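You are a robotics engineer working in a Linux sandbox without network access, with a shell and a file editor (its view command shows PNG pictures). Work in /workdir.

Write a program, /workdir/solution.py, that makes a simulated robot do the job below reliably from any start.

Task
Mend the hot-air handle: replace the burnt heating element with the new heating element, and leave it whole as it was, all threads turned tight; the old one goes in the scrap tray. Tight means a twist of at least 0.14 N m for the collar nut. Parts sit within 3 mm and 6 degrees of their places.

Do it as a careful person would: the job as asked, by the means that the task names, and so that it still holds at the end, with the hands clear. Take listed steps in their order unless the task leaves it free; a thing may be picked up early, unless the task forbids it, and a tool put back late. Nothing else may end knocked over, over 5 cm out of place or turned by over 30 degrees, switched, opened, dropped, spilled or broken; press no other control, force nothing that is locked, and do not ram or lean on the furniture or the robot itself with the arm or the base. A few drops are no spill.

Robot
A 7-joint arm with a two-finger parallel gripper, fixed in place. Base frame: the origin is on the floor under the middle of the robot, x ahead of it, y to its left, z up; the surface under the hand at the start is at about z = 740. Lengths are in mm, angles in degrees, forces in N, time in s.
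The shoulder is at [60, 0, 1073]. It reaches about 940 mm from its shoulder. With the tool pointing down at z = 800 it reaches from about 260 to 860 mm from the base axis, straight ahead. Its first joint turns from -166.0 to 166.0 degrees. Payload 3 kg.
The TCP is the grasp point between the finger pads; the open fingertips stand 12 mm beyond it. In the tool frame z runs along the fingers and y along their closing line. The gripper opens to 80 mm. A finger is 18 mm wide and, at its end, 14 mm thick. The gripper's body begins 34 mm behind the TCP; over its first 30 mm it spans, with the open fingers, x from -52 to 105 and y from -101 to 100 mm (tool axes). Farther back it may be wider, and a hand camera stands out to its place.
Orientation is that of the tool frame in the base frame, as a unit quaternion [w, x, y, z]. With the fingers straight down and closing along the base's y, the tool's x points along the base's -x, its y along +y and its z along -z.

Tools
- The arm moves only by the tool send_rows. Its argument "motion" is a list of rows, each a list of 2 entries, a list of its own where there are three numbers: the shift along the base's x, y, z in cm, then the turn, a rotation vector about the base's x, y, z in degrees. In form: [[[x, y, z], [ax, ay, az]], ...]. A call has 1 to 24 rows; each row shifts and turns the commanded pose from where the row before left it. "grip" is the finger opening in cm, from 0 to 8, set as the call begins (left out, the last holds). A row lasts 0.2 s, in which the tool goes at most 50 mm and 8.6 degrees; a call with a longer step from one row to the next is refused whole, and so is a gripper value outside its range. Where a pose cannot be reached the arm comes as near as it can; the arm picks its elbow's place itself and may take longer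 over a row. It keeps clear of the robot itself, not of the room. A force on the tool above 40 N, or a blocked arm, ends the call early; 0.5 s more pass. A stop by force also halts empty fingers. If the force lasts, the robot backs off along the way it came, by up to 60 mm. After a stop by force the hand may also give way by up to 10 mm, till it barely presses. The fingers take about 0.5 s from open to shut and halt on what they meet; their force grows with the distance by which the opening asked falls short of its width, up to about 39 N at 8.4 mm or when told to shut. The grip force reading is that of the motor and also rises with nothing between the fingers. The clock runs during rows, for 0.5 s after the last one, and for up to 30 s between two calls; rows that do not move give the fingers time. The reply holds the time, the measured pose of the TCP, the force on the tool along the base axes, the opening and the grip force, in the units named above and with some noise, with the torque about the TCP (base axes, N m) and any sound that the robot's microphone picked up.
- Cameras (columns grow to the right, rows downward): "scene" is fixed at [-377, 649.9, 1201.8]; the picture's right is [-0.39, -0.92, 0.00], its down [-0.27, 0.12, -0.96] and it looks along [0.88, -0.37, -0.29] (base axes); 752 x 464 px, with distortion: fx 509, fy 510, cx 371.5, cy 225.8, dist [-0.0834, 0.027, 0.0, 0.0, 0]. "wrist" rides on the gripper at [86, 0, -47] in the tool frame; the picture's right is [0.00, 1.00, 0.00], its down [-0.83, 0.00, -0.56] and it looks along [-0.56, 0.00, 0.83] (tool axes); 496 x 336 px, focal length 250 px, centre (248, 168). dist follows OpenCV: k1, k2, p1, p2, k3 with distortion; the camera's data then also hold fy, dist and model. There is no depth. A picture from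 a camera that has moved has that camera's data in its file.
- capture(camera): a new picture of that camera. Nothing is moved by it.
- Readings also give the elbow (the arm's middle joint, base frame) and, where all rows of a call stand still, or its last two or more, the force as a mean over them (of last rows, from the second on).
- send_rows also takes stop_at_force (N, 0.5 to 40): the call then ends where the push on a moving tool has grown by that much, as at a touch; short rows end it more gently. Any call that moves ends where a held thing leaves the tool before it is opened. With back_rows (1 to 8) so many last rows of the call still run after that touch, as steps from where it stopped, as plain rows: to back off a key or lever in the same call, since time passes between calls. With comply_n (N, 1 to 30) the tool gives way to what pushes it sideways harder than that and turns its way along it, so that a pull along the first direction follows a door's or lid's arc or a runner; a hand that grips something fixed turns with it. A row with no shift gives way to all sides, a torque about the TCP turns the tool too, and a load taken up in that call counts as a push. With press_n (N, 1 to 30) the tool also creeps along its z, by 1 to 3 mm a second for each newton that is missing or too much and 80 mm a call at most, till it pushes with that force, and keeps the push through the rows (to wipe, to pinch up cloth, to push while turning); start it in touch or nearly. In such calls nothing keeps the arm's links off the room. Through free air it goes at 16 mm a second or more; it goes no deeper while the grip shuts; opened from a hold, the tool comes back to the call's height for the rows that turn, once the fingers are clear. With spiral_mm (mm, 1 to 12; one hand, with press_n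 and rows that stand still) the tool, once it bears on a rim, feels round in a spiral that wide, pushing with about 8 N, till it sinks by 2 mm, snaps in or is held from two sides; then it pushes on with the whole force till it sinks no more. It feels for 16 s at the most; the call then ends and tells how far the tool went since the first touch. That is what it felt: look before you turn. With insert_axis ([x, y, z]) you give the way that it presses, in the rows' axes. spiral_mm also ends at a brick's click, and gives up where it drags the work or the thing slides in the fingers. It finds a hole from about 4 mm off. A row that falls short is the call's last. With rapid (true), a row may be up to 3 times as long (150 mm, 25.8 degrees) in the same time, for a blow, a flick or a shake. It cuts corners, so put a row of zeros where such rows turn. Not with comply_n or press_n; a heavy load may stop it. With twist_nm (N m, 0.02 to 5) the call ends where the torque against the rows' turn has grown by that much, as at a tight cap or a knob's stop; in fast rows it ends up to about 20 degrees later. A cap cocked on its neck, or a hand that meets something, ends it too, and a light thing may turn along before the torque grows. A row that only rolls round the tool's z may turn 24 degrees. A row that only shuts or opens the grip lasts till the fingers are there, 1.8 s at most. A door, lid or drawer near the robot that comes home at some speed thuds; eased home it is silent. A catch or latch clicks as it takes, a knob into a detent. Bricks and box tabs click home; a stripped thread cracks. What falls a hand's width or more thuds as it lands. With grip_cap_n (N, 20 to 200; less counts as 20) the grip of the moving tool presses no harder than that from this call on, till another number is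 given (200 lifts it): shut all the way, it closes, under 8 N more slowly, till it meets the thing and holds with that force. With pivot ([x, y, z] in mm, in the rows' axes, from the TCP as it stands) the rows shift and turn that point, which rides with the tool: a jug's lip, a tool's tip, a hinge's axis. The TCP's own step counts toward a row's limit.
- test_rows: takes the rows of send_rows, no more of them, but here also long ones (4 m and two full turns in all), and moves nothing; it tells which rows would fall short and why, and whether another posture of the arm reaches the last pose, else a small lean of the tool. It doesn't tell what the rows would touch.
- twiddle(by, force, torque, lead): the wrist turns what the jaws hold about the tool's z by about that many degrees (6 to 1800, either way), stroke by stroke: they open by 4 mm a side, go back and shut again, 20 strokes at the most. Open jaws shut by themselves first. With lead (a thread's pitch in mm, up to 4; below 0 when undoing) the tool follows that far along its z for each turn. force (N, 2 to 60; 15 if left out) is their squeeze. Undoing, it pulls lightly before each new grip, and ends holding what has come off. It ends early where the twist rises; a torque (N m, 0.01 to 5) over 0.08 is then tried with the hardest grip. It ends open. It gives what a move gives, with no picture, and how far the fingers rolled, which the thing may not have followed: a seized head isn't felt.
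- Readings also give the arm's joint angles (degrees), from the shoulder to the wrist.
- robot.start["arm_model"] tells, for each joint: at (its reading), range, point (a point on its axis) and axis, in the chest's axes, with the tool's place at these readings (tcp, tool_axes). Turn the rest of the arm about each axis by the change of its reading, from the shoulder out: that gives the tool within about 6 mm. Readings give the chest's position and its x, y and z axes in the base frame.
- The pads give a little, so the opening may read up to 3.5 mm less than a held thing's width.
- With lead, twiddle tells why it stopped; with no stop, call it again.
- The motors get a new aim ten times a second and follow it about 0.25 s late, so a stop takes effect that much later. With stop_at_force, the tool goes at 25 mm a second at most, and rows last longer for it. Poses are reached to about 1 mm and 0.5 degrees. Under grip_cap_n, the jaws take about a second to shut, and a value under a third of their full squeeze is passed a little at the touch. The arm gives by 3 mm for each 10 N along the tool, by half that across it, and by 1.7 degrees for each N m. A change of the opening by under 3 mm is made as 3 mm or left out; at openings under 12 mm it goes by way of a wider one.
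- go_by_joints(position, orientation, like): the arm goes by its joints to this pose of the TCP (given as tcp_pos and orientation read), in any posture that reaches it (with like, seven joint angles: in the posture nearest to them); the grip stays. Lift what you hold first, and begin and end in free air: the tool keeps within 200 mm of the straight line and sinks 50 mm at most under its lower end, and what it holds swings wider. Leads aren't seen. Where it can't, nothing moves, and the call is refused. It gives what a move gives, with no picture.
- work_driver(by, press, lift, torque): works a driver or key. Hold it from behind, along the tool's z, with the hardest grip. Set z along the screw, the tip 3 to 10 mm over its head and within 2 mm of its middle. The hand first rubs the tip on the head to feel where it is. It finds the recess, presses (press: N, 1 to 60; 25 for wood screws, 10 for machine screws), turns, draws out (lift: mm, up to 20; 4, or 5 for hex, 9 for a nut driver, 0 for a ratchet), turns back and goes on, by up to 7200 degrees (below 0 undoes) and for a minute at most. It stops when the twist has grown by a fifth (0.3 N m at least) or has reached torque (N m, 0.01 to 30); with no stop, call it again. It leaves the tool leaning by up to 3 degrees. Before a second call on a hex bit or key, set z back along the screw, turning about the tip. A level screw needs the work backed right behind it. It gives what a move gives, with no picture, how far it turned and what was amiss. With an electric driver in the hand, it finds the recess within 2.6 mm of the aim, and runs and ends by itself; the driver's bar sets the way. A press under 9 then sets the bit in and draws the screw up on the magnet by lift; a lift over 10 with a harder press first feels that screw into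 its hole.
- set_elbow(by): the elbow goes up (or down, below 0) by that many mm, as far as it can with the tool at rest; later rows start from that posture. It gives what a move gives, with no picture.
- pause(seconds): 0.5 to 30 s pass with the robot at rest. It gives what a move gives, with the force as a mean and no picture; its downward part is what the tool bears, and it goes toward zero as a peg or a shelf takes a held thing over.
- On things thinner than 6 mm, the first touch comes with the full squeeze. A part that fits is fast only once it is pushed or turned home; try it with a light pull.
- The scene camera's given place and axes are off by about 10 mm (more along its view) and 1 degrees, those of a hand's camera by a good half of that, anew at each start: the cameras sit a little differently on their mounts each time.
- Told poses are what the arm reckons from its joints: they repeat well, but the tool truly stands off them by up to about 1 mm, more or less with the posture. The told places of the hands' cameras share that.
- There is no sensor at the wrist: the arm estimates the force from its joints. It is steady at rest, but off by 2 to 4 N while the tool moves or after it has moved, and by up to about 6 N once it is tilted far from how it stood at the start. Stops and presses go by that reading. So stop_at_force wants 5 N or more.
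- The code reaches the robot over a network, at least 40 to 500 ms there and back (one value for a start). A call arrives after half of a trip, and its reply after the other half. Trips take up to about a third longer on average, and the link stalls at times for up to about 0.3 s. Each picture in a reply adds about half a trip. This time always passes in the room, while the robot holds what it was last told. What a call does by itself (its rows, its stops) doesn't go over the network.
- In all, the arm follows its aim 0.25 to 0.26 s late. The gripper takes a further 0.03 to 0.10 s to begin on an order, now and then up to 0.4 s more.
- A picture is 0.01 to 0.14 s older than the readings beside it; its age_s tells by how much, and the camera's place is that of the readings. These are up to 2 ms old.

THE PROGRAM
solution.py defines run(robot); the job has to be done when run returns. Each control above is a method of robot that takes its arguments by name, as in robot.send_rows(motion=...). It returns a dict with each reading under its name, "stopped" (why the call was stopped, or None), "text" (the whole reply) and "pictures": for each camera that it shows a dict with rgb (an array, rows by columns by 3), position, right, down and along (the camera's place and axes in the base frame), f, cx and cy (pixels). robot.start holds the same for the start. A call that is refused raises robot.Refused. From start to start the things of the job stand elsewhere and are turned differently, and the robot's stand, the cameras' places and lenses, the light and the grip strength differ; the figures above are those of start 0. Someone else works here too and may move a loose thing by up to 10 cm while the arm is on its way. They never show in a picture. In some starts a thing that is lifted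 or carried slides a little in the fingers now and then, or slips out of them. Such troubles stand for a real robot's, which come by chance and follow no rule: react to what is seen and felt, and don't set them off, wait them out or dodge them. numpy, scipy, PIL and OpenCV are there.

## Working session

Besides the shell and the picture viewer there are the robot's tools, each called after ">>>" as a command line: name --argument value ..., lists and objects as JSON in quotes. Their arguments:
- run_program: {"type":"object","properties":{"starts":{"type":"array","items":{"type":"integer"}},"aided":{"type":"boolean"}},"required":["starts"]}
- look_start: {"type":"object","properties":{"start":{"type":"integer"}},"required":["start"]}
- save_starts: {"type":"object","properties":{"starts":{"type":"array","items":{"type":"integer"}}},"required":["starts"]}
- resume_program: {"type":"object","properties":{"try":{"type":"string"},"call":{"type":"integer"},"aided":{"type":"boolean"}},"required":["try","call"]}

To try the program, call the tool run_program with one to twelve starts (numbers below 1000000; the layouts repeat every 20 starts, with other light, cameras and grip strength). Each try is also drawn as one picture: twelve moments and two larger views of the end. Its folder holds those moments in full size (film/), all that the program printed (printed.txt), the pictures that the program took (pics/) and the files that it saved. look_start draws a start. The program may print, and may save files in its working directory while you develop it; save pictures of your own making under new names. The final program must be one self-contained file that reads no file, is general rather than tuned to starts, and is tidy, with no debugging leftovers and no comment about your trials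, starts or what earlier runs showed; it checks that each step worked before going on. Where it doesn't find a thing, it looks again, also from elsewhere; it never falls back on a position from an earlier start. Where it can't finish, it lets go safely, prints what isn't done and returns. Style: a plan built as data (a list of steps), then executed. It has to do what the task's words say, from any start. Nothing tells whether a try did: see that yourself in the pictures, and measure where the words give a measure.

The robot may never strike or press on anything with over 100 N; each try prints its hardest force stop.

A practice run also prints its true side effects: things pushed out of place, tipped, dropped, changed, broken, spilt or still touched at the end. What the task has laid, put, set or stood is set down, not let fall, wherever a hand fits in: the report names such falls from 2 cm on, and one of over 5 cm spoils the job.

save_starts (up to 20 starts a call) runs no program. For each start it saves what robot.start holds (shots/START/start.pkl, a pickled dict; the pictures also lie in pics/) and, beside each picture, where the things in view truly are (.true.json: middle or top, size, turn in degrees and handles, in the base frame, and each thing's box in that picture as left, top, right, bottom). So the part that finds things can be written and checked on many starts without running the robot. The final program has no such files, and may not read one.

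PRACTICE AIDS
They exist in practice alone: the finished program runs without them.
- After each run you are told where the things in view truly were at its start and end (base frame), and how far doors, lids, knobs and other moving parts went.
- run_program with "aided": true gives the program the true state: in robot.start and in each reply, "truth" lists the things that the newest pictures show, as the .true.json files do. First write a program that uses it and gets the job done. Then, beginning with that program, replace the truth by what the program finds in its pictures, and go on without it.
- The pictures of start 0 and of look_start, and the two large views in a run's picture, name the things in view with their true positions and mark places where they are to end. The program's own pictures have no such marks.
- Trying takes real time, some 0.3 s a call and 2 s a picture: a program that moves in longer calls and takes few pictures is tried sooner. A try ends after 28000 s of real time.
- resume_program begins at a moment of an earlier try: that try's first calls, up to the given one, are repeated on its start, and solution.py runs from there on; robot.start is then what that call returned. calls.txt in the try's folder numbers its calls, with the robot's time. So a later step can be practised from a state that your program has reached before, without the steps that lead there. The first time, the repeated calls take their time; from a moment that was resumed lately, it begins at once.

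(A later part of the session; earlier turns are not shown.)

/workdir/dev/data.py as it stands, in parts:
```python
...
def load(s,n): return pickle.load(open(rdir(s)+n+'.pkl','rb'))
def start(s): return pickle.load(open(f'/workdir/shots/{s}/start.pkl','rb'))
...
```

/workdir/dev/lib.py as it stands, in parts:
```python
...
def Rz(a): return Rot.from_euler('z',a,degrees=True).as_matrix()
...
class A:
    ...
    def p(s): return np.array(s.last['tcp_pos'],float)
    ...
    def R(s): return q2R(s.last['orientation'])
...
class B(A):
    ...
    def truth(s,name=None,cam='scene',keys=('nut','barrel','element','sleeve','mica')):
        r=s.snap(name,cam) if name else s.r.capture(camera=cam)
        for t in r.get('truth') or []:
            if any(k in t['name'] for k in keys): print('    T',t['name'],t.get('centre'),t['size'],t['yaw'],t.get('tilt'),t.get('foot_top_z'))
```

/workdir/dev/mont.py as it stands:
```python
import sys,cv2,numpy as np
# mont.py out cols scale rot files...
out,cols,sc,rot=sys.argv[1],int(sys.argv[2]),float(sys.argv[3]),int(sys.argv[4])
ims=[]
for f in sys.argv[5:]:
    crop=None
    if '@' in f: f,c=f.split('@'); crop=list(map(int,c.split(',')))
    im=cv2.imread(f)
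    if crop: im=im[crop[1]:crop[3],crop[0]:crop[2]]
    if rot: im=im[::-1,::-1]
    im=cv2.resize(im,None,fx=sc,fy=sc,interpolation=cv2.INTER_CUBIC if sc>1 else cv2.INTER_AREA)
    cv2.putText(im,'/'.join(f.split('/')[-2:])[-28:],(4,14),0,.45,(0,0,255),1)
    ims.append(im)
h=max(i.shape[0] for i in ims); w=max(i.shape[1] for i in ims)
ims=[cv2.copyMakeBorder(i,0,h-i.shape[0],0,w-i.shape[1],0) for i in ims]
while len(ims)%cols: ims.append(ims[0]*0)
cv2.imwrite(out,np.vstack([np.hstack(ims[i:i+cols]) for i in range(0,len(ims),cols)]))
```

View /workdir/dev/m0.png

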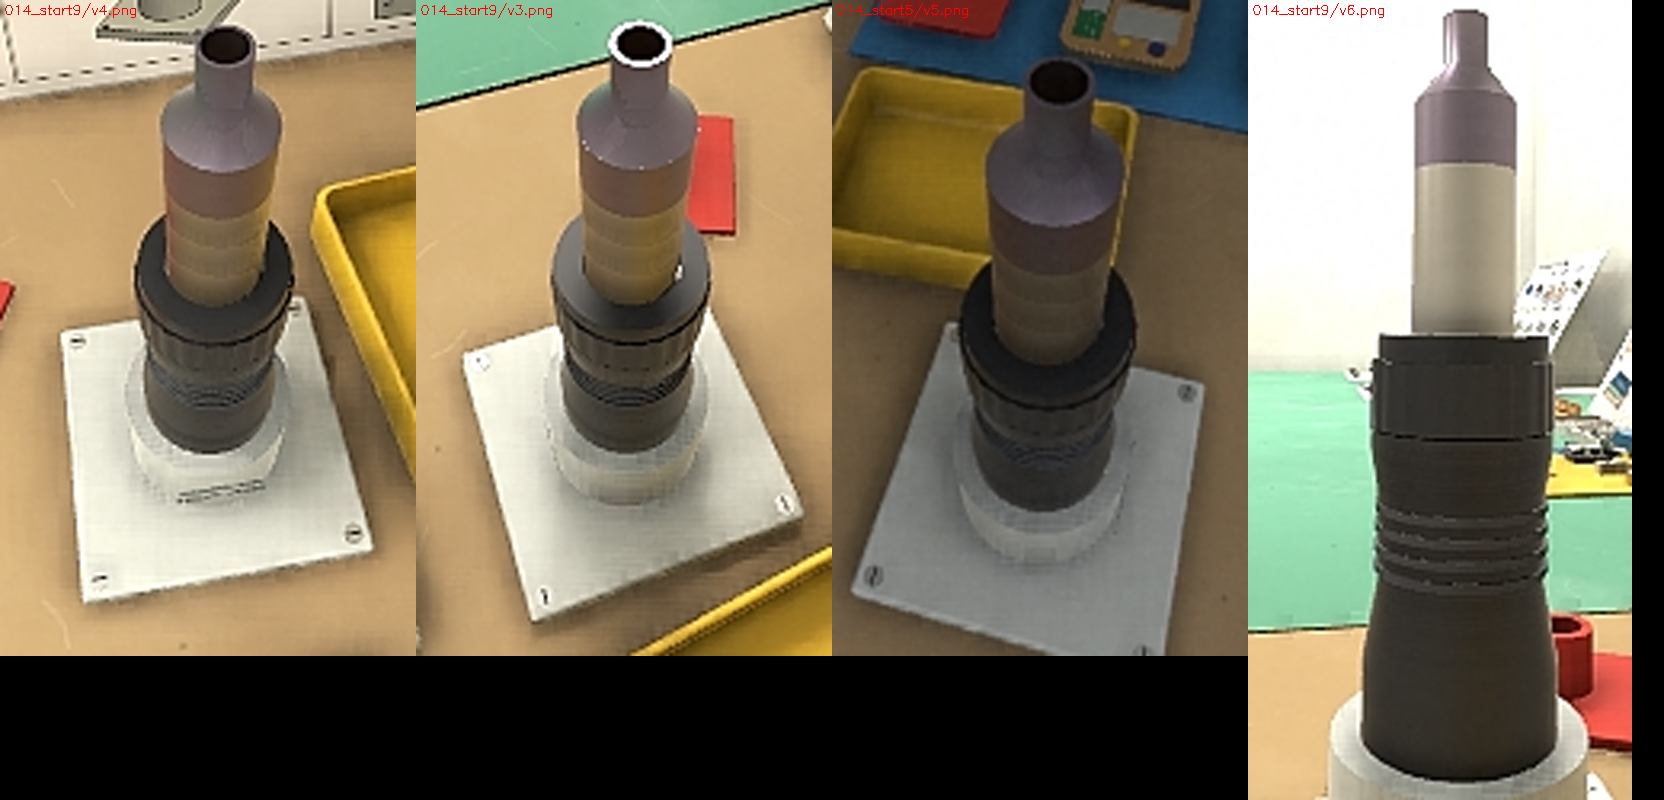

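```bash
cd /workdir && cat > dev/c1.py <<'E'
import sys; sys.path.insert(0,'/workdir/dev')
from lib import *; from data import *
from scipy.optimize import least_squares
import itertools,time
sift=cv2.SIFT_create(contrastThreshold=0.02)
def feats(pic):
    g=cv2.cvtColor(pic['rgb'],cv2.COLOR_RGB2GRAY).astype(np.float32); g=np.clip(g*110/g.mean(),0,255).astype(np.uint8)
    m=np.full(g.shape,255,np.uint8); m[225:,:200]=0; m[225:,296:]=0
    k,d=sift.detectAndCompute(g,m)
    uv=np.array([p.pt for p in k])-0.25+0.5
    r=np.c_[(uv-[pic['cx'],pic['cy']])/pic['f'],np.ones(len(uv))]
    return r/np.linalg.norm(r,axis=1)[:,None],d
def pose(pic): return np.array(pic['position']),np.array([pic['right'],pic['down'],pic['along']]).T
def calib(pics):
    F=[feats(p) for p in pics]; P=[pose(p) for p in pics]; M=[]
    for i,j in itertools.combinations(range(len(pics)),2):
        for a,b in cv2.BFMatcher().knnMatch(F[i][1],F[j][1],k=2):
            if a.distance<0.75*b.distance: M.append((i,j,F[i][0][a.queryIdx],F[j][0][a.trainIdx]))
    I=np.array([m[0] for m in M]); J=np.array([m[1] for m in M]); A=np.array([m[2] for m in M]); B_=np.array([m[3] for m in M])
    C=np.array([p[0] for p in P]); R=np.array([p[1] for p in P])
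    def res(x):
        Cc=C+R@x[:3]; Rc=R@Rot.from_rotvec(x[3:],degrees=True).as_matrix()
        a=np.einsum('nij,nj->ni',Rc[I],A); b=np.einsum('nij,nj->ni',Rc[J],B_); t=Cc[J]-Cc[I]
        e=(np.cross(a,b)*t).sum(1)/np.sqrt((np.cross(t,a)**2).sum(1)+(np.cross(t,b)**2).sum(1))*250
        return e
    x=np.zeros(6)
    for sc in (4,1.5,0.5):
        k=np.abs(res(x))<4*sc
        r=least_squares(lambda x:np.r_[res(x)[k],x[:3]/10*sc,x[3:]*sc],x,loss='cauchy',f_scale=sc); x=r.x
    e=res(x); k=np.abs(e)<1.5
    cov=np.linalg.inv(r.jac.T@r.jac)*0.4**2
    return x,len(e),k.sum(),e[k].std(),np.sqrt(np.diag(cov))
if __name__=='__main__':
  np.set_printoptions(precision=2,suppress=True,linewidth=200)
  out={}
  for s in range(20):
    pics=[start(s)['pictures']['wrist']]+[load(s,'v%d'%i)['pic'] for i in range(7)]
    r=calib(pics[1:]); out[s]=r[0]; print(s,*r)
  pickle.dump(out,open('/workdir/dev/sift.pkl','wb'))
E
python dev/c1.py
```

```text
0 [ 3.98 -1.28 14.46  0.    0.5   0.11] 999 500 0.46110191226807024 [0.34 0.53 0.85 0.03 0.04 0.03]
1 [ 0.79 -3.69 -5.04  0.11 -0.08  0.03] 1077 521 0.4144723085875453 [0.38 0.56 0.86 0.03 0.05 0.03]
2 [-5.39  0.73 -8.72  0.24 -0.8   0.08] 664 313 0.5269578085103579 [0.49 1.68 2.44 0.04 0.06 0.05]
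3 [-1.28  3.88  9.56  0.7   0.32 -0.07] 1019 474 0.4227843139467069 [0.34 0.79 1.18 0.03 0.04 0.04]
4 [-0.52 -5.9  -2.76 -0.58 -0.28  0.48] 743 391 0.41911255491954863 [0.21 0.54 0.9  0.04 0.03 0.03]
5 [ 3.57  3.25 13.92 -0.14 -0.18 -0.22] 581 292 0.4840492209767248 [0.31 0.68 1.17 0.04 0.04 0.04]
6 [ 2.17 -1.69  1.14  0.12  0.28 -0.12] 992 524 0.40670584292154704 [0.33 0.39 0.66 0.03 0.04 0.03]
7 [-0.5  -2.18 -1.46  0.21 -0.18 -0.01] 1093 521 0.44036808592030946 [0.13 0.61 0.92 0.03 0.02 0.03]
8 [-4.16 -3.78  2.08  0.49  0.45  0.43] 606 304 0.4837368522135295 [0.17 0.41 0.81 0.04 0.03 0.04]
9 [ 4.44 -4.72 -6.29  0.19  0.02 -0.77] 530 274 0.4271929462568668 [0.42 0.8  1.26 0.04 0.05 0.05]
10 [ 1.51 -0.58  8.36 -0.6   0.21  0.05] 602 341 0.4652937912541224 [0.39 0.95 1.45 0.04 0.05 0.05]
11 [ 2.5   2.03 12.75 -0.38 -0.05  0.28] 926 481 0.44160895568716935 [0.21 0.42 0.55 0.03 0.03 0.03]
12 [ -2.47   7.2  -11.5   -0.05  -0.51  -0.64] 653 302 0.4873553924149573 [0.35 0.84 1.42 0.04 0.05 0.05]
13 [ 1.67 -4.91 12.5  -0.26  0.19  0.34] 927 353 0.5280799458587251 [0.43 0.7  1.05 0.04 0.05 0.04]
14 [ 0.89  1.09 12.73  0.28  0.61  0.31] 821 337 0.4824809798955263 [0.28 0.63 1.03 0.04 0.04 0.04]
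15 [-0.19  1.59 -2.94 -0.41  0.53  0.24] 840 377 0.4336381642698999 [0.26 0.6  0.97 0.04 0.04 0.04]
16 [-3.24  0.58  8.26 -0.11 -0.42  0.52] 1033 479 0.48482832311380014 [0.37 0.66 0.99 0.04 0.05 0.04]
17 [-0.23 -1.71  5.51  0.32  0.19 -0.25] 912 441 0.4840530013477865 [0.26 0.4  0.62 0.04 0.04 0.03]
18 [-0.92  2.88 -3.73  0.1  -0.1   0.17] 1061 449 0.4489545642466263 [0.3  0.61 0.92 0.04 0.04 0.03]
19 [-6.57  0.38  2.06  0.09  0.2   0.11] 948 408 0.42208276576570375 [0.28 0.5  0.85 0.04 0.04 0.03]
```

```bash
cd /workdir && cat > dev/vis.py <<'E'
import sys; sys.path.insert(0,'/workdir/dev')
from lib import *; from data import *
from scipy.optimize import least_squares
from scipy.ndimage import map_coordinates
np.set_printoptions(precision=2,suppress=True,linewidth=200)
def unit(v): v=np.asarray(v,float); return v/np.linalg.norm(v,axis=-1,keepdims=True)
class View:
    def __init__(s,pic,mount=np.zeros(6)):
        s.rgb=pic['rgb'].astype(np.float32); s.pic=pic
        s.C0=np.array(pic['position'],float); s.R0=Rot.from_matrix(np.array([pic['right'],pic['down'],pic['along']]).T).as_matrix()
        s.f=np.array([pic['f'],pic.get('fy') or pic['f']]); s.dist=pic.get('dist') or [0]*5
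        s.c=np.array([pic['cx'],pic['cy']])-(0 if pic.get('dist') else 0.5); s.mount(mount)
    def mount(s,x):
        s.C=s.C0+s.R0@x[:3]; s.R=s.R0@Rot.from_rotvec(x[3:],degrees=True).as_matrix(); return s
    def px(s,P):
        q=(np.asarray(P,float)-s.C)@s.R; n=q[...,:2]/np.maximum(q[...,2:],1e-3); r2=np.minimum((n**2).sum(-1,keepdims=True),4)
        return n*(1+s.dist[0]*r2+s.dist[1]*r2**2)*s.f+s.c
    def at(s,uv,img=None):
        img=s.rgb if img is None else img
        sh=uv.shape[:-1]; m=uv.reshape(-1,2).astype(np.float32); n=len(m); m=np.resize(m,(-(-n//1024),1024,2))
        o=cv2.remap(img,m,None,cv2.INTER_LINEAR,borderMode=cv2.BORDER_CONSTANT,borderValue=(np.nan,)*4)
        return o.reshape((-1,)+img.shape[2:])[:n].reshape(sh+img.shape[2:])
def sides(view,c,a,s0,s1,r,n=8):
    e=view.C-c; e=e-a*(e@a); k=r/np.linalg.norm(e); e=unit(e); w=np.cross(a,e)
    s=np.linspace(s0,s1,n)[:,None]*a+c
    o=[g*w*np.sqrt(1-k*k)+k*e for g in (1,-1)]
    return np.vstack([s+r*x for x in o]),np.tile(a,(2*n,1)),np.repeat(o,n,0)
def arc(view,c,a,r,t0,t1,n=12):
    e=view.C-c; e=unit(e-a*(e@a)); w=np.cross(a,e); t=np.radians(np.linspace(t0,t1,n))[:,None]
    o=np.cos(t)*e+np.sin(t)*w
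    return c+r*o,np.cross(a,o),o
def line(p,q,out,n=12):
    return np.linspace(p,q,n),np.tile(unit(q-p),(n,1)),np.tile(out,(n,1))
def find_edges(view,P,T,N,gain,reach):
    uv=view.px(P); t=unit(view.px(P+0.3*T)-uv); n=t[:,::-1]*[1,-1]; n*=np.where(((view.px(P+0.3*N)-uv)*n).sum(1)<0,-1,1)[:,None]
    s=np.arange(-reach-1,reach+1.01,0.25)
    prof=view.at(uv[:,None,None]+s[None,:,None,None]*n[:,None,None]+np.array([-1,0,1])[None,None,:,None]*t[:,None,None]).mean(2)
    d=prof[:,:-6]-prof[:,6:]; sm=s[3:-3]
    g=np.linalg.norm(d,axis=2)/1.7 if gain is None else d@np.array(gain,float)
    ok=np.isfinite(g).all(1); g=np.nan_to_num(g); i=g.argmax(1); pk=g.max(1)
    w=np.maximum(g-0.6*pk[:,None],0)*(np.abs(sm-sm[i][:,None])<1.6)
    off=(w*sm).sum(1)/np.maximum(w.sum(1),1e-6)
    return uv+n*off[:,None],n,ok*np.clip(pk/20-0.3,0,1)*(np.abs(sm[i])<reach)
def fit(views,model,x0,prior,reaches=(6,3,2),draw=None):
    x=np.array(x0,float); x0=x.copy()
    for reach in reaches:
        obs=[[find_edges(v,*e,reach) for e in model(v,x)] for v in views]
        def res(x):
            return np.concatenate([w*((v.px(e[0])-uv)*n).sum(1) for v,o in zip(views,obs) for e,(uv,n,w) in zip(model(v,x),o)])
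        sc=reach/6
        r=least_squares(lambda x:np.r_[res(x),(x-x0)/prior*sc],x,loss='cauchy',f_scale=sc,max_nfev=20); x=r.x
    e=res(x); w=np.concatenate([o[2] for ob in obs for o in ob])
    if draw is not None:
        for v,o in zip(views,obs):
            im=cv2.resize(v.pic['rgb'][:,:,::-1],None,fx=4,fy=4,interpolation=cv2.INTER_CUBIC); al=[]
            for ee,(uv,n,ww) in zip(model(v,x),o):
                for p,q,k in zip(v.px(ee[0]),uv,ww):
                    if np.abs(p).max()<2000: cv2.circle(im,tuple(np.int32(p*4+2)),2,(0,0,255),-1); al.append(p*4)
                    if k>0: cv2.circle(im,tuple(np.int32(q*4+2)),1,(0,255,0),-1)
            lo=np.maximum(np.min(al,0)-30,0).astype(int); hi=(np.max(al,0)+30).astype(int); draw.append(im[lo[1]:hi[1],lo[0]:hi[0]][::-1,::-1])
    return x,(w*(np.abs(e)<0.7*w)).sum()/len(w),np.median(np.abs(e[w>0.9]))
def sheet(ims,out,cols=4,maxw=1700):
    h=max(i.shape[0] for i in ims); w=max(i.shape[1] for i in ims)
    ims=[cv2.copyMakeBorder(np.ascontiguousarray(i),0,h-i.shape[0],0,w-i.shape[1],0) for i in ims]
    while len(ims)%cols: ims.append(ims[0]*0)
    m=np.vstack([np.hstack(ims[i:i+cols]) for i in range(0,len(ims),cols)]); k=min(1,maxw/max(m.shape[:2]))
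    cv2.imwrite(out,cv2.resize(m,None,fx=k,fy=k,interpolation=cv2.INTER_AREA))
E
cat > dev/c2.py <<'E'
from vis import *
S=pickle.load(open('/workdir/dev/sift.pkl','rb'))
DARK=(-.33,-.33,-.33); BLUE=(0,0,1)
def model(v,x):
    v.mount(x[:6]); H=np.r_[x[6:8],0]; R=Rz(x[8]); half,zt,rn,zn,rb,zb,rbar,rn2=x[9:]
    E=[]
    for k in range(4):
        o=(R@Rz(90*k))[:,0]; t=np.cross(Z,o); c=H+Z*zt+o*half
        if (v.C0-c)@o<10 and v.R0[2,2]<-0.5:
            P,T,N=line(c-t*42,c+t*42,o,16); E.append((P,T,N,BLUE))
    if v.R0[2,2]<-0.5:
        E.append(arc(v,H+Z*zb,Z,rb,0,330)+(DARK,))
    else:
        E.append(sides(v,H,Z,872,910,rbar)+(None,))
        E.append(sides(v,H,Z,862,864,rn2,2)+(DARK,))
        e=unit((v.C0-H)*[1,1,0]); w=np.cross(Z,e)
        if v.C0[2]<864: E.append(arc(v,H+Z*zn,Z,rn2,-35,35,6)[:2]+(np.tile(Z,(6,1)),DARK))
    E.append(sides(v,H,Z,849,859,rn,4)+(DARK,))
    return E
A_=[]
for s in range(20):
    b=truth(s)['steel barrel']; V=[View(load(s,'v%d'%i)['pic']) for i in range(7)]
    x0=np.r_[S[s],b['centre'][:2],b['yaw'],45,746,18.5,865,4,934,11,18]
    d=[] if s in (9,5) else None
    x,q,m=fit(V,model,x0,np.r_[1,1,2,.1,.1,.1,3,3,3,3,1,1,1,1,1,1,1],draw=d); A_.append(x[9:])
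    print(s,x[:6]-S[s],x[6:9]-x0[6:9],x[9:],round(q,2),round(m,2))
    if d: sheet(d,'/workdir/dev/s%d.png'%s)
print(np.mean(A_,0),np.std(A_,0))
E
cd dev && time python c2.py
```

```text
Traceback (most recent call last):
  File "/workdir/dev/c2.py", line 25, in <module>
    x,q,m=fit(V,model,x0,np.r_[1,1,2,.1,.1,.1,3,3,3,3,1,1,1,1,1,1,1],draw=d); A_.append(x[9:])
          ~~~^^^^^^^^^^^^^^^^^^^^^^^^^^^^^^^^^^^^^^^^^^^^^^^^^^^^^^^^^^^^^^^
  File "/workdir/dev/vis.py", line 51, in fit
    r=least_squares(lambda x:np.r_[res(x),(x-x0)/prior*sc],x,loss='cauchy',f_scale=sc,max_nfev=20); x=r.x
  File "/workdir/dev/vis.py", line 51, in <lambda>
    r=least_squares(lambda x:np.r_[res(x),(x-x0)/prior*sc],x,loss='cauchy',f_scale=sc,max_nfev=20); x=r.x
                                   ~~~^^^
  File "/workdir/dev/vis.py", line 49, in res
    return np.concatenate([w*((v.px(e[0])-uv)*n).sum(1) for v,o in zip(views,obs) for e,(uv,n,w) in zip(model(v,x),o)])
                               ~~~~~~~~~~^~~
ValueError: operands could not be broadcast together with shapes (16,2) (12,2) 

real	0m0.405s
user	0m0.578s
sys	0m0.028s
```

```bash
cd /workdir/dev && python - <<'E'
s=open('c2.py').read()
s=s.replace("if (v.C0-c)@o<10 and","if (v.C0-np.r_[x0[6:8],0])@(Rz(x0[8]+90*k))[:,0]<55 and")
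open('c2.py','w').write(s)
E
time python c2.py
```

```text
0 [-0.22 -0.64  0.74 -0.    0.03  0.13] [ 0.2  -0.89 -0.13] [ 47.71 747.2   18.68 865.     3.71 933.84  10.71  17.34] 0.8 0.12
1 [ 0.85  0.06  1.79 -0.04 -0.1   0.01] [-0.42  0.02 -0.05] [ 47.45 748.25  18.61 865.     3.7  934.08  10.84  17.5 ] 0.83 0.13
2 [-0.56 -3.29  5.99  0.01  0.01 -0.  ] [-0.44 -0.12 -0.05] [ 47.66 746.64  18.79 865.     3.76 933.68  10.94  17.64] 0.81 0.15
3 [-0.25  1.47 -1.1   0.03  0.    0.18] [ 0.49 -0.02 -0.16] [ 47.8  745.7   18.84 865.     3.76 933.01  10.75  17.49] 0.83 0.09
4 [ 1.36  2.19 -1.83  0.05 -0.18  0.01] [ 0.67 -0.2  -0.04] [ 47.56 746.06  18.82 865.     3.9  932.73  10.81  17.66] 0.84 0.1
5 [ 1.03 -1.    1.46  0.01 -0.11 -0.07] [-0.01  0.01  0.09] [ 47.74 746.18  18.9  865.     3.94 933.5   10.78  17.69] 0.82 0.11
6 [ 0.36 -0.18  1.34 -0.01 -0.05  0.12] [-0.3  -0.17 -0.02] [ 47.65 747.59  18.72 865.     3.86 934.5   10.94  17.65] 0.81 0.11
7 [ 1.5   0.58  1.49  0.06 -0.2  -0.06] [-0.07  0.15 -0.1 ] [ 47.86 746.9   18.76 865.     3.77 933.75  10.55  17.35] 0.8 0.14
8 [ 2.12  2.15 -0.41  0.05 -0.27 -0.02] [-0.41 -0.23 -0.15] [ 47.53 747.31  18.69 865.     3.76 933.96  10.84  17.61] 0.82 0.13
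9 [ 0.03 -0.55  0.01  0.01 -0.04  0.11] [0.03 0.28 0.03] [ 47.77 747.16  18.95 865.     3.98 934.69  10.95  17.83] 0.83 0.11
10 [ 0.39  0.16 -0.43  0.   -0.05  0.02] [-1.49  0.16  0.17] [ 47.72 745.86  18.86 865.     3.95 933.15  10.91  17.71] 0.81 0.13
11 [-0.71 -0.64  0.92 -0.03  0.07  0.11] [-0.33  0.44  0.01] [ 47.64 747.75  18.76 865.     3.87 934.43  10.77  17.61] 0.83 0.11
12 [ 0.02 -1.36  1.7   0.01 -0.    0.03] [ 0.49 -0.66  0.08] [ 47.79 764.41  18.45 865.    10.63 934.08  12.29  20.67] 0.46 0.09
13 [ 0.65 -0.58  0.85  0.04 -0.08 -0.1 ] [-0.24  0.94  0.15] [ 47.87 746.51  18.88 865.     3.84 933.77  11.07  17.67] 0.8 0.11
14 [ 0.83  0.85  0.53  0.06 -0.08 -0.06] [0.06 0.64 0.11] [ 47.73 746.    18.8  865.     3.94 932.68  11.12  17.24] 0.79 0.12
15 [ 1.24  0.32  0.55  0.1  -0.2  -0.05] [ 0.2  -1.07 -0.08] [ 48.03 745.82  19.08 865.     3.85 934.07  11.11  19.01] 0.8 0.17
16 [-0.88 -0.24  0.75  0.06  0.09  0.16] [-0.2  -0.91 -0.1 ] [ 48.04 746.68  18.89 865.     3.81 935.22  10.84  17.74] 0.78 0.13
17 [ 0.63  1.28  0.03  0.06 -0.12 -0.1 ] [ 0.54  1.24 -0.08] [ 47.74 745.78  18.76 865.     3.79 932.56  10.7   17.54] 0.79 0.11
18 [-0.2  -0.76  1.61 -0.01 -0.01  0.  ] [-0.32  0.12 -0.  ] [ 47.88 745.89  18.85 865.     3.77 933.14  10.76  17.58] 0.83 0.1
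19 [-0.24  0.47  0.38  0.01  0.03 -0.02] [-0.29 -0.3  -0.06] [ 47.49 747.9   18.76 865.     3.79 934.09  10.57  17.55] 0.81 0.11
[ 47.73 747.58  18.79 865.     4.17 933.75  10.91  17.8 ] [0.16 3.94 0.13 0.   1.48 0.69 0.35 0.74]
real	0m25.429s
user	0m25.528s
sys	0m0.128s
```

View /workdir/dev/s9.png

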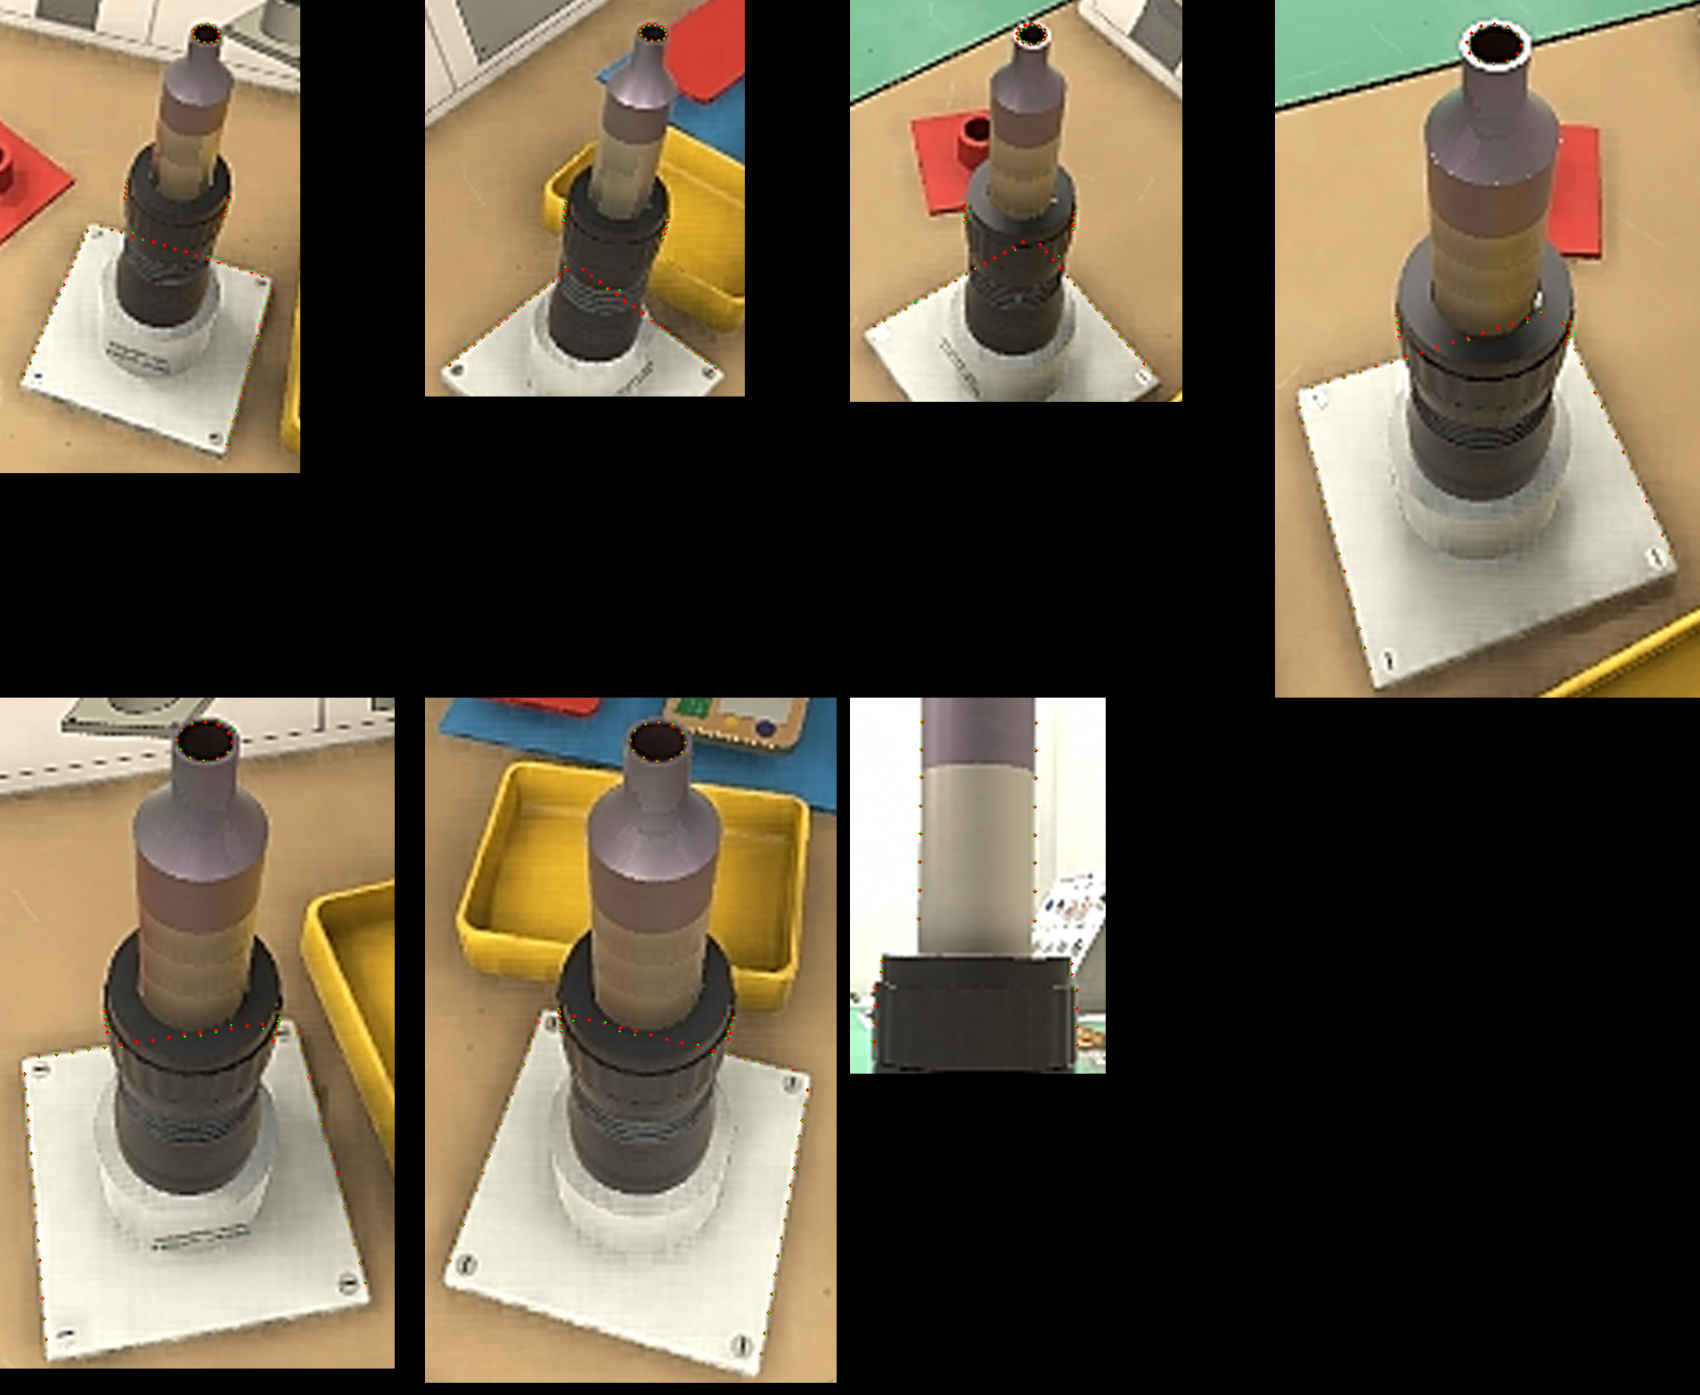

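```bash
cd /workdir/dev && cat > c3.py <<'E'
from vis import *
S=pickle.load(open('/workdir/dev/sift.pkl','rb'))
DARK=(-.33,-.33,-.33); BLUE=(0,0,1)
def model(v,x):
    v.mount(x[:6]); H=np.r_[x[6:8],0]; R=Rz(x[8]); half,zt,rn,rb,zb,rbar=47.7,746.8,18.8,3.85,934,10.8
    E=[]
    for k in range(4):
        o=(R@Rz(90*k))[:,0]; t=np.cross(Z,o); c=H+Z*zt+o*half
        if (v.C0-np.r_[x0[6:8],0])@(Rz(x0[8]+90*k))[:,0]<55 and v.R0[2,2]<-0.5:
            P,T,N=line(c-t*42,c+t*42,o,16); E.append((P,T,N,BLUE))
    if v.R0[2,2]<-0.5:
        E.append(arc(v,H+Z*zb,Z,rb,0,330)+(DARK,))
    else:
        E.append(sides(v,H,Z,872,910,rbar)+(None,))
    E.append(sides(v,H,Z,849,859,rn,4)+(DARK,))
    return E
out={}
for s in range(20):
    b=truth(s)['steel barrel']; V=[View(load(s,'v%d'%i)['pic']) for i in range(7)]
    x0=np.r_[np.zeros(6),np.array(b['centre'][:2])+[3,-2],b['yaw']+3]
    d=[] if s in (12,) else None
    x,q,m=fit(V[:6],model,x0,np.r_[5,5,10,.6,.6,.6,5,5,5],reaches=(12,8,5,3,2),draw=d)
    x2,q2,m2=fit(V,model,x,np.r_[5,5,10,.6,.6,.6,5,5,5],reaches=(5,3,2))
    print(s,x[:6]-S[s],x[6:9]-np.r_[b['centre'][:2],b['yaw']],round(q,2),round(m,2),x2-x); out[s]=x2
    if d: sheet(d,'/workdir/dev/s%d.png'%s)
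pickle.dump(out,open('cal.pkl','wb'))
E
time python c3.py
```

```text
0 [-0.44 -0.46  0.76  0.07  0.08  0.14] [ 0.13 -0.9  -0.12] 0.79 0.13 [ 0.17 -0.04  0.02 -0.02 -0.02 -0.02  0.03  0.07  0.  ]
1 [ 0.66 -0.03  1.26  0.03 -0.05 -0.04] [-0.46  0.    0.02] 0.81 0.14 [ 0.09 -0.01  0.02 -0.01 -0.01 -0.    0.01  0.04 -0.  ]
2 [-0.88 -3.37  5.4  -0.02  0.06  0.01] [-0.44 -0.21 -0.03] 0.81 0.14 [ 0.22  0.16  0.22  0.02 -0.03 -0.02  0.02  0.08 -0.01]
3 [-0.14  2.12 -1.58  0.05 -0.01  0.18] [ 0.5   0.06 -0.17] 0.81 0.1 [-0.1  -0.05  0.01 -0.    0.01  0.02  0.   -0.07 -0.02]
4 [ 1.49  2.99 -3.04  0.08 -0.2   0.  ] [ 0.7  -0.17 -0.04] 0.82 0.11 [-0.1  -0.01  0.01  0.    0.01  0.   -0.02 -0.04  0.  ]
5 [ 1.18 -0.52  1.35  0.02 -0.14 -0.07] [0.04 0.09 0.07] 0.83 0.1 [-0.1  -0.02 -0.02  0.    0.01  0.02 -0.02 -0.05 -0.01]
6 [ 0.31 -0.49  1.56  0.01 -0.04  0.13] [-0.34 -0.17 -0.01] 0.81 0.11 [ 0.05  0.04  0.09  0.   -0.01 -0.    0.03 -0.01 -0.01]
7 [ 1.29  0.92  1.78  0.15 -0.17 -0.08] [-0.13  0.15 -0.06] 0.81 0.15 [ 0.24  0.02  0.04 -0.01 -0.03 -0.01  0.1   0.05 -0.  ]
8 [ 1.86  1.96 -1.01  0.05 -0.22 -0.03] [-0.48 -0.25 -0.11] 0.79 0.13 [ 0.19  0.14  0.1   0.01 -0.03 -0.01  0.06 -0.01 -0.01]
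9 [ 0.32 -0.66  1.13  0.02 -0.09  0.13] [ 0.1   0.4  -0.03] 0.83 0.11 [-0.25 -0.12 -0.18 -0.01  0.04  0.   -0.06 -0.07  0.03]
10 [ 0.8   0.86 -0.74  0.   -0.13  0.04] [-1.38  0.33  0.1 ] 0.82 0.12 [-0.25 -0.09 -0.22 -0.    0.04  0.   -0.05 -0.11  0.02]
11 [-0.57 -0.78  1.38  0.    0.05  0.11] [-0.3   0.53 -0.01] 0.82 0.11 [-0.12 -0.03 -0.11  0.    0.02 -0.   -0.02 -0.06  0.02]
12 [  0.12 -11.89  17.    -0.03  -0.06   0.08] [ 0.61 -0.77  0.05] 0.82 0.1 [-0.05 -0.01  0.01  0.    0.01 -0.   -0.01 -0.02  0.01]
13 [ 0.7  -0.2   1.28  0.09 -0.1  -0.09] [-0.23  0.96  0.12] 0.8 0.11 [-0.03  0.02  0.04  0.01  0.01 -0.01 -0.   -0.01  0.  ]
14 [ 0.72  1.8  -0.33  0.15 -0.06 -0.08] [0.04 0.59 0.14] 0.82 0.12 [ 0.14  0.01  0.09 -0.01 -0.02  0.01  0.03  0.08 -0.01]
15 [ 1.72  0.08  1.79  0.02 -0.28 -0.06] [ 0.31 -1.21 -0.1 ] 0.79 0.15 [-0.29  0.21 -0.12  0.05  0.04  0.04 -0.09  0.1  -0.04]
16 [-0.89 -0.9   2.42  0.01  0.07  0.24] [-0.2  -0.94 -0.18] 0.78 0.14 [ 0.07  0.01 -0.04 -0.   -0.   -0.03  0.03  0.04  0.03]
17 [ 0.58  2.27 -1.01  0.13 -0.11 -0.11] [ 0.54  1.21 -0.07] 0.78 0.13 [ 0.03  0.01  0.05  0.   -0.   -0.01  0.01  0.02  0.01]
18 [-0.09 -0.11  1.58  0.04 -0.02 -0.02] [-0.32  0.17 -0.  ] 0.81 0.1 [-0.09 -0.   -0.01  0.01  0.01  0.   -0.02 -0.05  0.  ]
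19 [-0.43  0.44 -0.01  0.06  0.07 -0.06] [-0.32 -0.34 -0.01] 0.81 0.11 [ 0.12  0.03  0.09 -0.   -0.02 -0.    0.03  0.05 -0.01]/workdir/dev/vis.py:26: RuntimeWarning: invalid value encountered in sqrt
  o=[g*w*np.sqrt(1-k*k)+k*e for g in (1,-1)]

real	0m30.276s
user	0m29.996s
sys	0m0.168s
```

>>> save_starts --starts '[20,21,22,23,24,25,26,27,28,29,30,31,32,33,34,35,36,37,38,39]'

```text
shots/20: start.pkl, pics/000_scene.true.json, pics/000_wrist.true.json
shots/21: start.pkl, pics/000_scene.true.json, pics/000_wrist.true.json
shots/22: start.pkl, pics/000_scene.true.json, pics/000_wrist.true.json
shots/23: start.pkl, pics/000_scene.true.json, pics/000_wrist.true.json
shots/24: start.pkl, pics/000_scene.true.json, pics/000_wrist.true.json
shots/25: start.pkl, pics/000_scene.true.json, pics/000_wrist.true.json
shots/26: start.pkl, pics/000_scene.true.json, pics/000_wrist.true.json
shots/27: start.pkl, pics/000_scene.true.json, pics/000_wrist.true.json
shots/28: start.pkl, pics/000_scene.true.json, pics/000_wrist.true.json
shots/29: start.pkl, pics/000_scene.true.json, pics/000_wrist.true.json
shots/30: start.pkl, pics/000_scene.true.json, pics/000_wrist.true.json
shots/31: start.pkl, pics/000_scene.true.json, pics/000_wrist.true.json
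shots/32: start.pkl, pics/000_scene.true.json, pics/000_wrist.true.json
shots/33: start.pkl, pics/000_scene.true.json, pics/000_wrist.true.json
shots/34: start.pkl, pics/000_scene.true.json, pics/000_wrist.true.json
shots/35: start.pkl, pics/000_scene.true.json, pics/000_wrist.true.json
shots/36: start.pkl, pics/000_scene.true.json, pics/000_wrist.true.json
shots/37: start.pkl, pics/000_scene.true.json, pics/000_wrist.true.json
shots/38: start.pkl, pics/000_scene.true.json, pics/000_wrist.true.json
shots/39: start.pkl, pics/000_scene.true.json, pics/000_wrist.true.json
```

```bash
cd /workdir && ls shots | wc -l; ls shots/0 shots/0/pics; python dev/mont.py dev/m0.png 4 0.55 0 shots/{0..19}/pics/*scene.png
```

```text
40
shots/0:
pics
start.pkl

shots/0/pics:
000_scene.json
000_scene.png
000_scene.true.json
000_wrist.json
000_wrist.png
000_wrist.true.json
```

View /workdir/dev/m0.png

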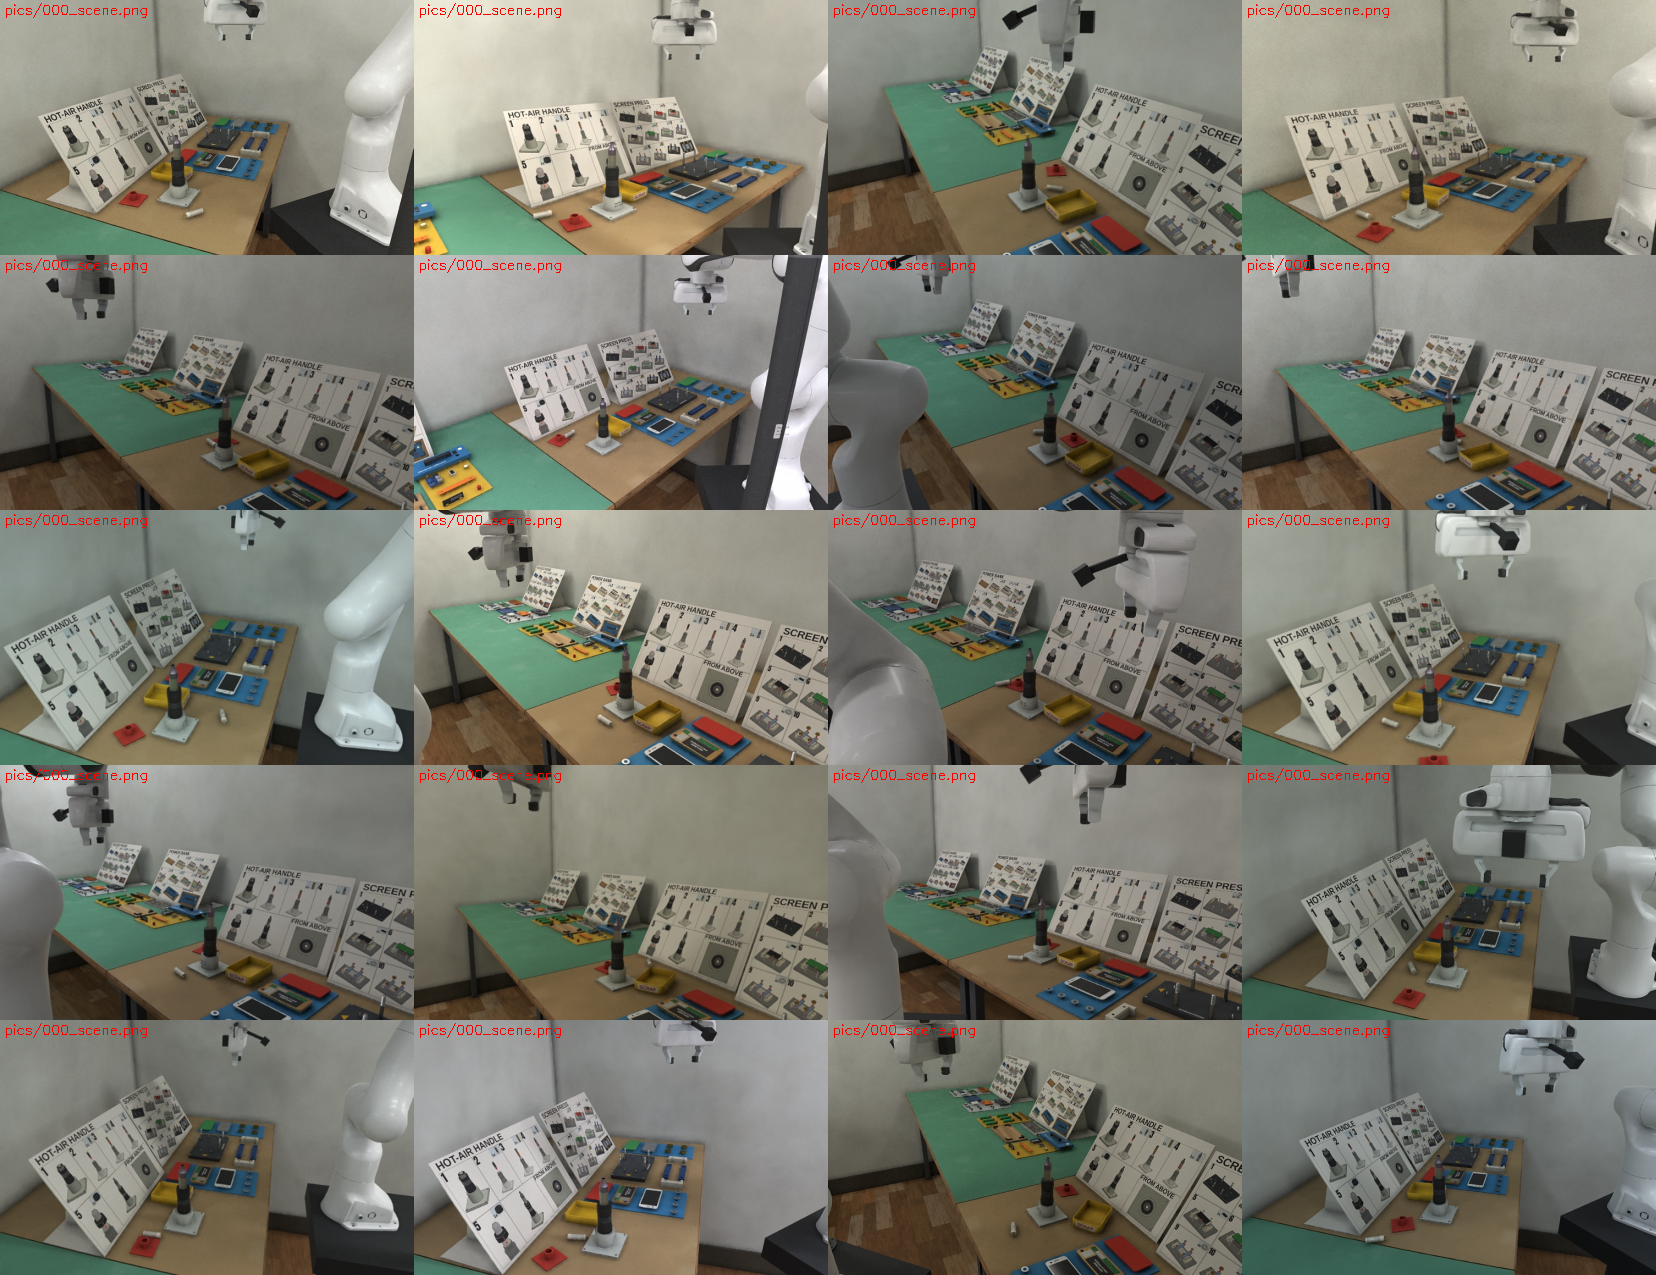

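```bash
cd /workdir/dev && cat > d1.py <<'E'
from vis import *
import json,time
def handle_score(v,XY):
    H=np.c_[XY,np.zeros(len(XY))][:,None]
    e=unit((v.C-H)*[1,1,0]); w=np.cross(Z,e)
    img=cv2.GaussianBlur(v.rgb,(0,0),0.8)
    def take(pts):
        a,b,z=np.array(pts,float).T
        return v.at(v.px(H+e*a[:,None]+w*b[:,None]+Z*z[:,None]),img)
    ring=lambda r,ts,z:[(r*np.cos(t),r*np.sin(t),z) for t in np.radians(ts)]
    body=take([(12,b,z) for b in (-9,0,9) for z in range(784,856,10)])
    light=take(ring(37,range(-100,101,20),746)+ring(27,(-40,0,40),758))
    table=take(ring(78,range(-100,101,20),740))
    flank=take([(0,b,z) for b in (-29,29) for z in range(795,856,15)])
    lg=np.log(np.median(light,1)+4)
    dark=np.percentile(body.max(2),85,axis=1)+4; lo=np.percentile(light.min(2),15,axis=1)+4
    tb=np.log(table+4)-lg[:,None]
    terms=[np.log(lo/dark)/0.7, np.percentile(np.ptp(tb,axis=2),30,axis=1)/0.4, np.log((np.percentile(flank.max(2),30,axis=1)+4)/dark)/0.4, (0.6-np.ptp(lg,axis=1))/0.25]
    t=np.nan_to_num(np.array(terms),nan=-1)
    return np.minimum(t,1).min(0)+0.1*np.minimum(t,2).mean(0)
def grid(c,r,step):
    g=np.arange(-r,r+.1,step); return np.stack(np.meshgrid(g,g),-1).reshape(-1,2)+c
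if __name__=='__main__':
  G=grid([60,0],860,6); r=np.linalg.norm(G-[60,0],axis=1); G=G[(r>330)&(r<860)&(G[:,0]>-350)]
  for s in range(40):
    b=np.array(truth(s%20)['steel barrel']['centre'][:2]); o=[]
    t=time.time()
    for pic in [start(s)['pictures']['scene'],start(s)['pictures']['wrist']]+([load(s,'v0')['pic']] if s<20 else []):
        v=View(pic); sc=handle_score(v,G); d=np.linalg.norm(G-b,axis=1); i=np.argmax(sc*(d<90))
        o.append('%5.2f d%3.0f other %5.2f |'%(sc[i],d[i],sc[d>130].max()))
    print(s,*o,round(time.time()-t,1))
E
python d1.py
```

```text
Traceback (most recent call last):
  File "/workdir/dev/d1.py", line 29, in <module>
    v=View(pic); sc=handle_score(v,G); d=np.linalg.norm(G-b,axis=1); i=np.argmax(sc*(d<90))
  File "/workdir/dev/vis.py", line 11, in __init__
    s.f=np.array([pic['f'],pic.get('fy') or pic['f']]); s.dist=pic.get('dist') or [0]*5
                                                               ^^^^^^^^^^^^^^^^^^^^^^^^
ValueError: The truth value of an array with more than one element is ambiguous. Use a.any() or a.all()
```

```bash
cd /workdir/dev && sed -i "s/s.dist=pic.get('dist') or \[0\]\*5/s.dist=pic.get('dist',[0]*5)/; s/(0 if pic.get('dist') else 0.5)/0.5/" vis.py && python d1.py 2>&1 | grep -v Warn
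```

```text
0  1.16 d 19 other  0.08 | -1.10 d1331 other  0.27 |  1.15 d 13 other -0.11 | 1.6
1  1.16 d 19 other -0.15 | -1.10 d1382 other  0.10 |  1.16 d 13 other  0.15 | 1.6
2  1.17 d 25 other -0.03 | -1.10 d1451 other  0.21 |  1.16 d 13 other  0.11 | 1.7
3  1.16 d  8 other -0.12 | -1.10 d1382 other  0.13 |  1.16 d  6 other  0.13 | 1.5
4  1.16 d 11 other  0.04 |  1.17 d  3 other  0.22 |  1.16 d  3 other -0.15 | 1.6
5  1.16 d 45 other  0.06 | -1.10 d1425 other  0.04 |  1.16 d 12 other  0.00 | 1.7
6  1.17 d 38 other  0.01 |  1.17 d 13 other  0.12 |  1.16 d  6 other  0.15 | 1.6
7  1.14 d 34 other  0.12 |  1.16 d 12 other  0.10 |  1.16 d  0 other -0.20 | 1.6
8  1.16 d 13 other  0.16 | -1.10 d1148 other  0.24 |  1.15 d  8 other  0.35 | 1.6
9  1.16 d 16 other  0.09 |  1.16 d 15 other  0.23 |  1.15 d  8 other -0.24 | 1.6
10  1.16 d 30 other  0.04 | -1.10 d1410 other  0.09 |  1.16 d 12 other -0.13 | 1.7
11  1.17 d 36 other  0.05 |  1.16 d  1 other  0.56 |  1.16 d  8 other -0.02 | 1.6
12  1.16 d 25 other  0.03 |  1.16 d  9 other  0.15 |  1.16 d 14 other -0.07 | 1.7
13  1.16 d 37 other -0.14 |  1.15 d  8 other -0.01 |  1.15 d  8 other -0.54 | 1.6
14  1.13 d 49 other  0.34 | -1.10 d1467 other  0.16 |  1.16 d 14 other -0.09 | 1.6
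15  1.17 d 20 other  0.08 | -1.10 d426 other -0.07 |  1.16 d  4 other  0.12 | 1.6
16  1.17 d 24 other  0.09 | -1.10 d1172 other  0.14 |  1.16 d  6 other  0.16 | 1.6
17  1.17 d 17 other  0.11 | -1.10 d1510 other  0.00 |  1.16 d 11 other -0.21 | 1.6
18  1.17 d 21 other -0.18 |  1.17 d  2 other  0.19 |  1.16 d  2 other -0.07 | 1.7
19  1.17 d  7 other  0.11 |  1.17 d  2 other  0.06 |  1.16 d  6 other -0.06 | 1.5
20  1.16 d 31 other  0.14 |  1.17 d  8 other  0.22 | 1.0
21  1.16 d 49 other -0.13 |  1.17 d 12 other  0.27 | 1.0
22  1.16 d 21 other -0.07 |  1.17 d 12 other  0.28 | 1.0
23  1.17 d  6 other  0.16 |  1.16 d  8 other  0.19 | 0.9
24  1.17 d 24 other -0.14 |  1.17 d  4 other  0.40 | 1.0
25  1.17 d 20 other  0.10 | -1.10 d1425 other  0.06 | 1.0
26  1.16 d  6 other  0.23 |  1.15 d 12 other  0.09 | 1.0
27  1.15 d 35 other -0.13 |  1.16 d  0 other  0.01 | 1.1
28  1.16 d 23 other  0.10 |  1.14 d  9 other  0.08 | 1.0
29  1.17 d 39 other  0.07 | -1.10 d1467 other  0.34 | 1.0
30  1.16 d 24 other  0.11 |  1.16 d 17 other  0.18 | 0.9
31  1.16 d  6 other  0.07 | -1.10 d1451 other  0.12 | 1.0
32  1.16 d  5 other -0.09 |  1.17 d 11 other  0.27 | 1.0
33  1.17 d 26 other  0.07 |  1.16 d 16 other  0.27 | 1.0
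34  1.16 d  5 other -0.09 |  1.16 d 15 other  0.29 | 1.0
35  1.16 d 42 other -0.15 | -1.10 d426 other -0.34 | 1.1
36  1.16 d 18 other  0.02 |  1.16 d  4 other  0.12 | 1.0
37  1.16 d 21 other -0.11 |  1.16 d 14 other  0.24 | 1.0
38  1.17 d  7 other  0.13 |  1.16 d  2 other  0.29 | 1.0
39  1.16 d 18 other -0.20 | -1.10 d1443 other  0.10 | 1.0
```

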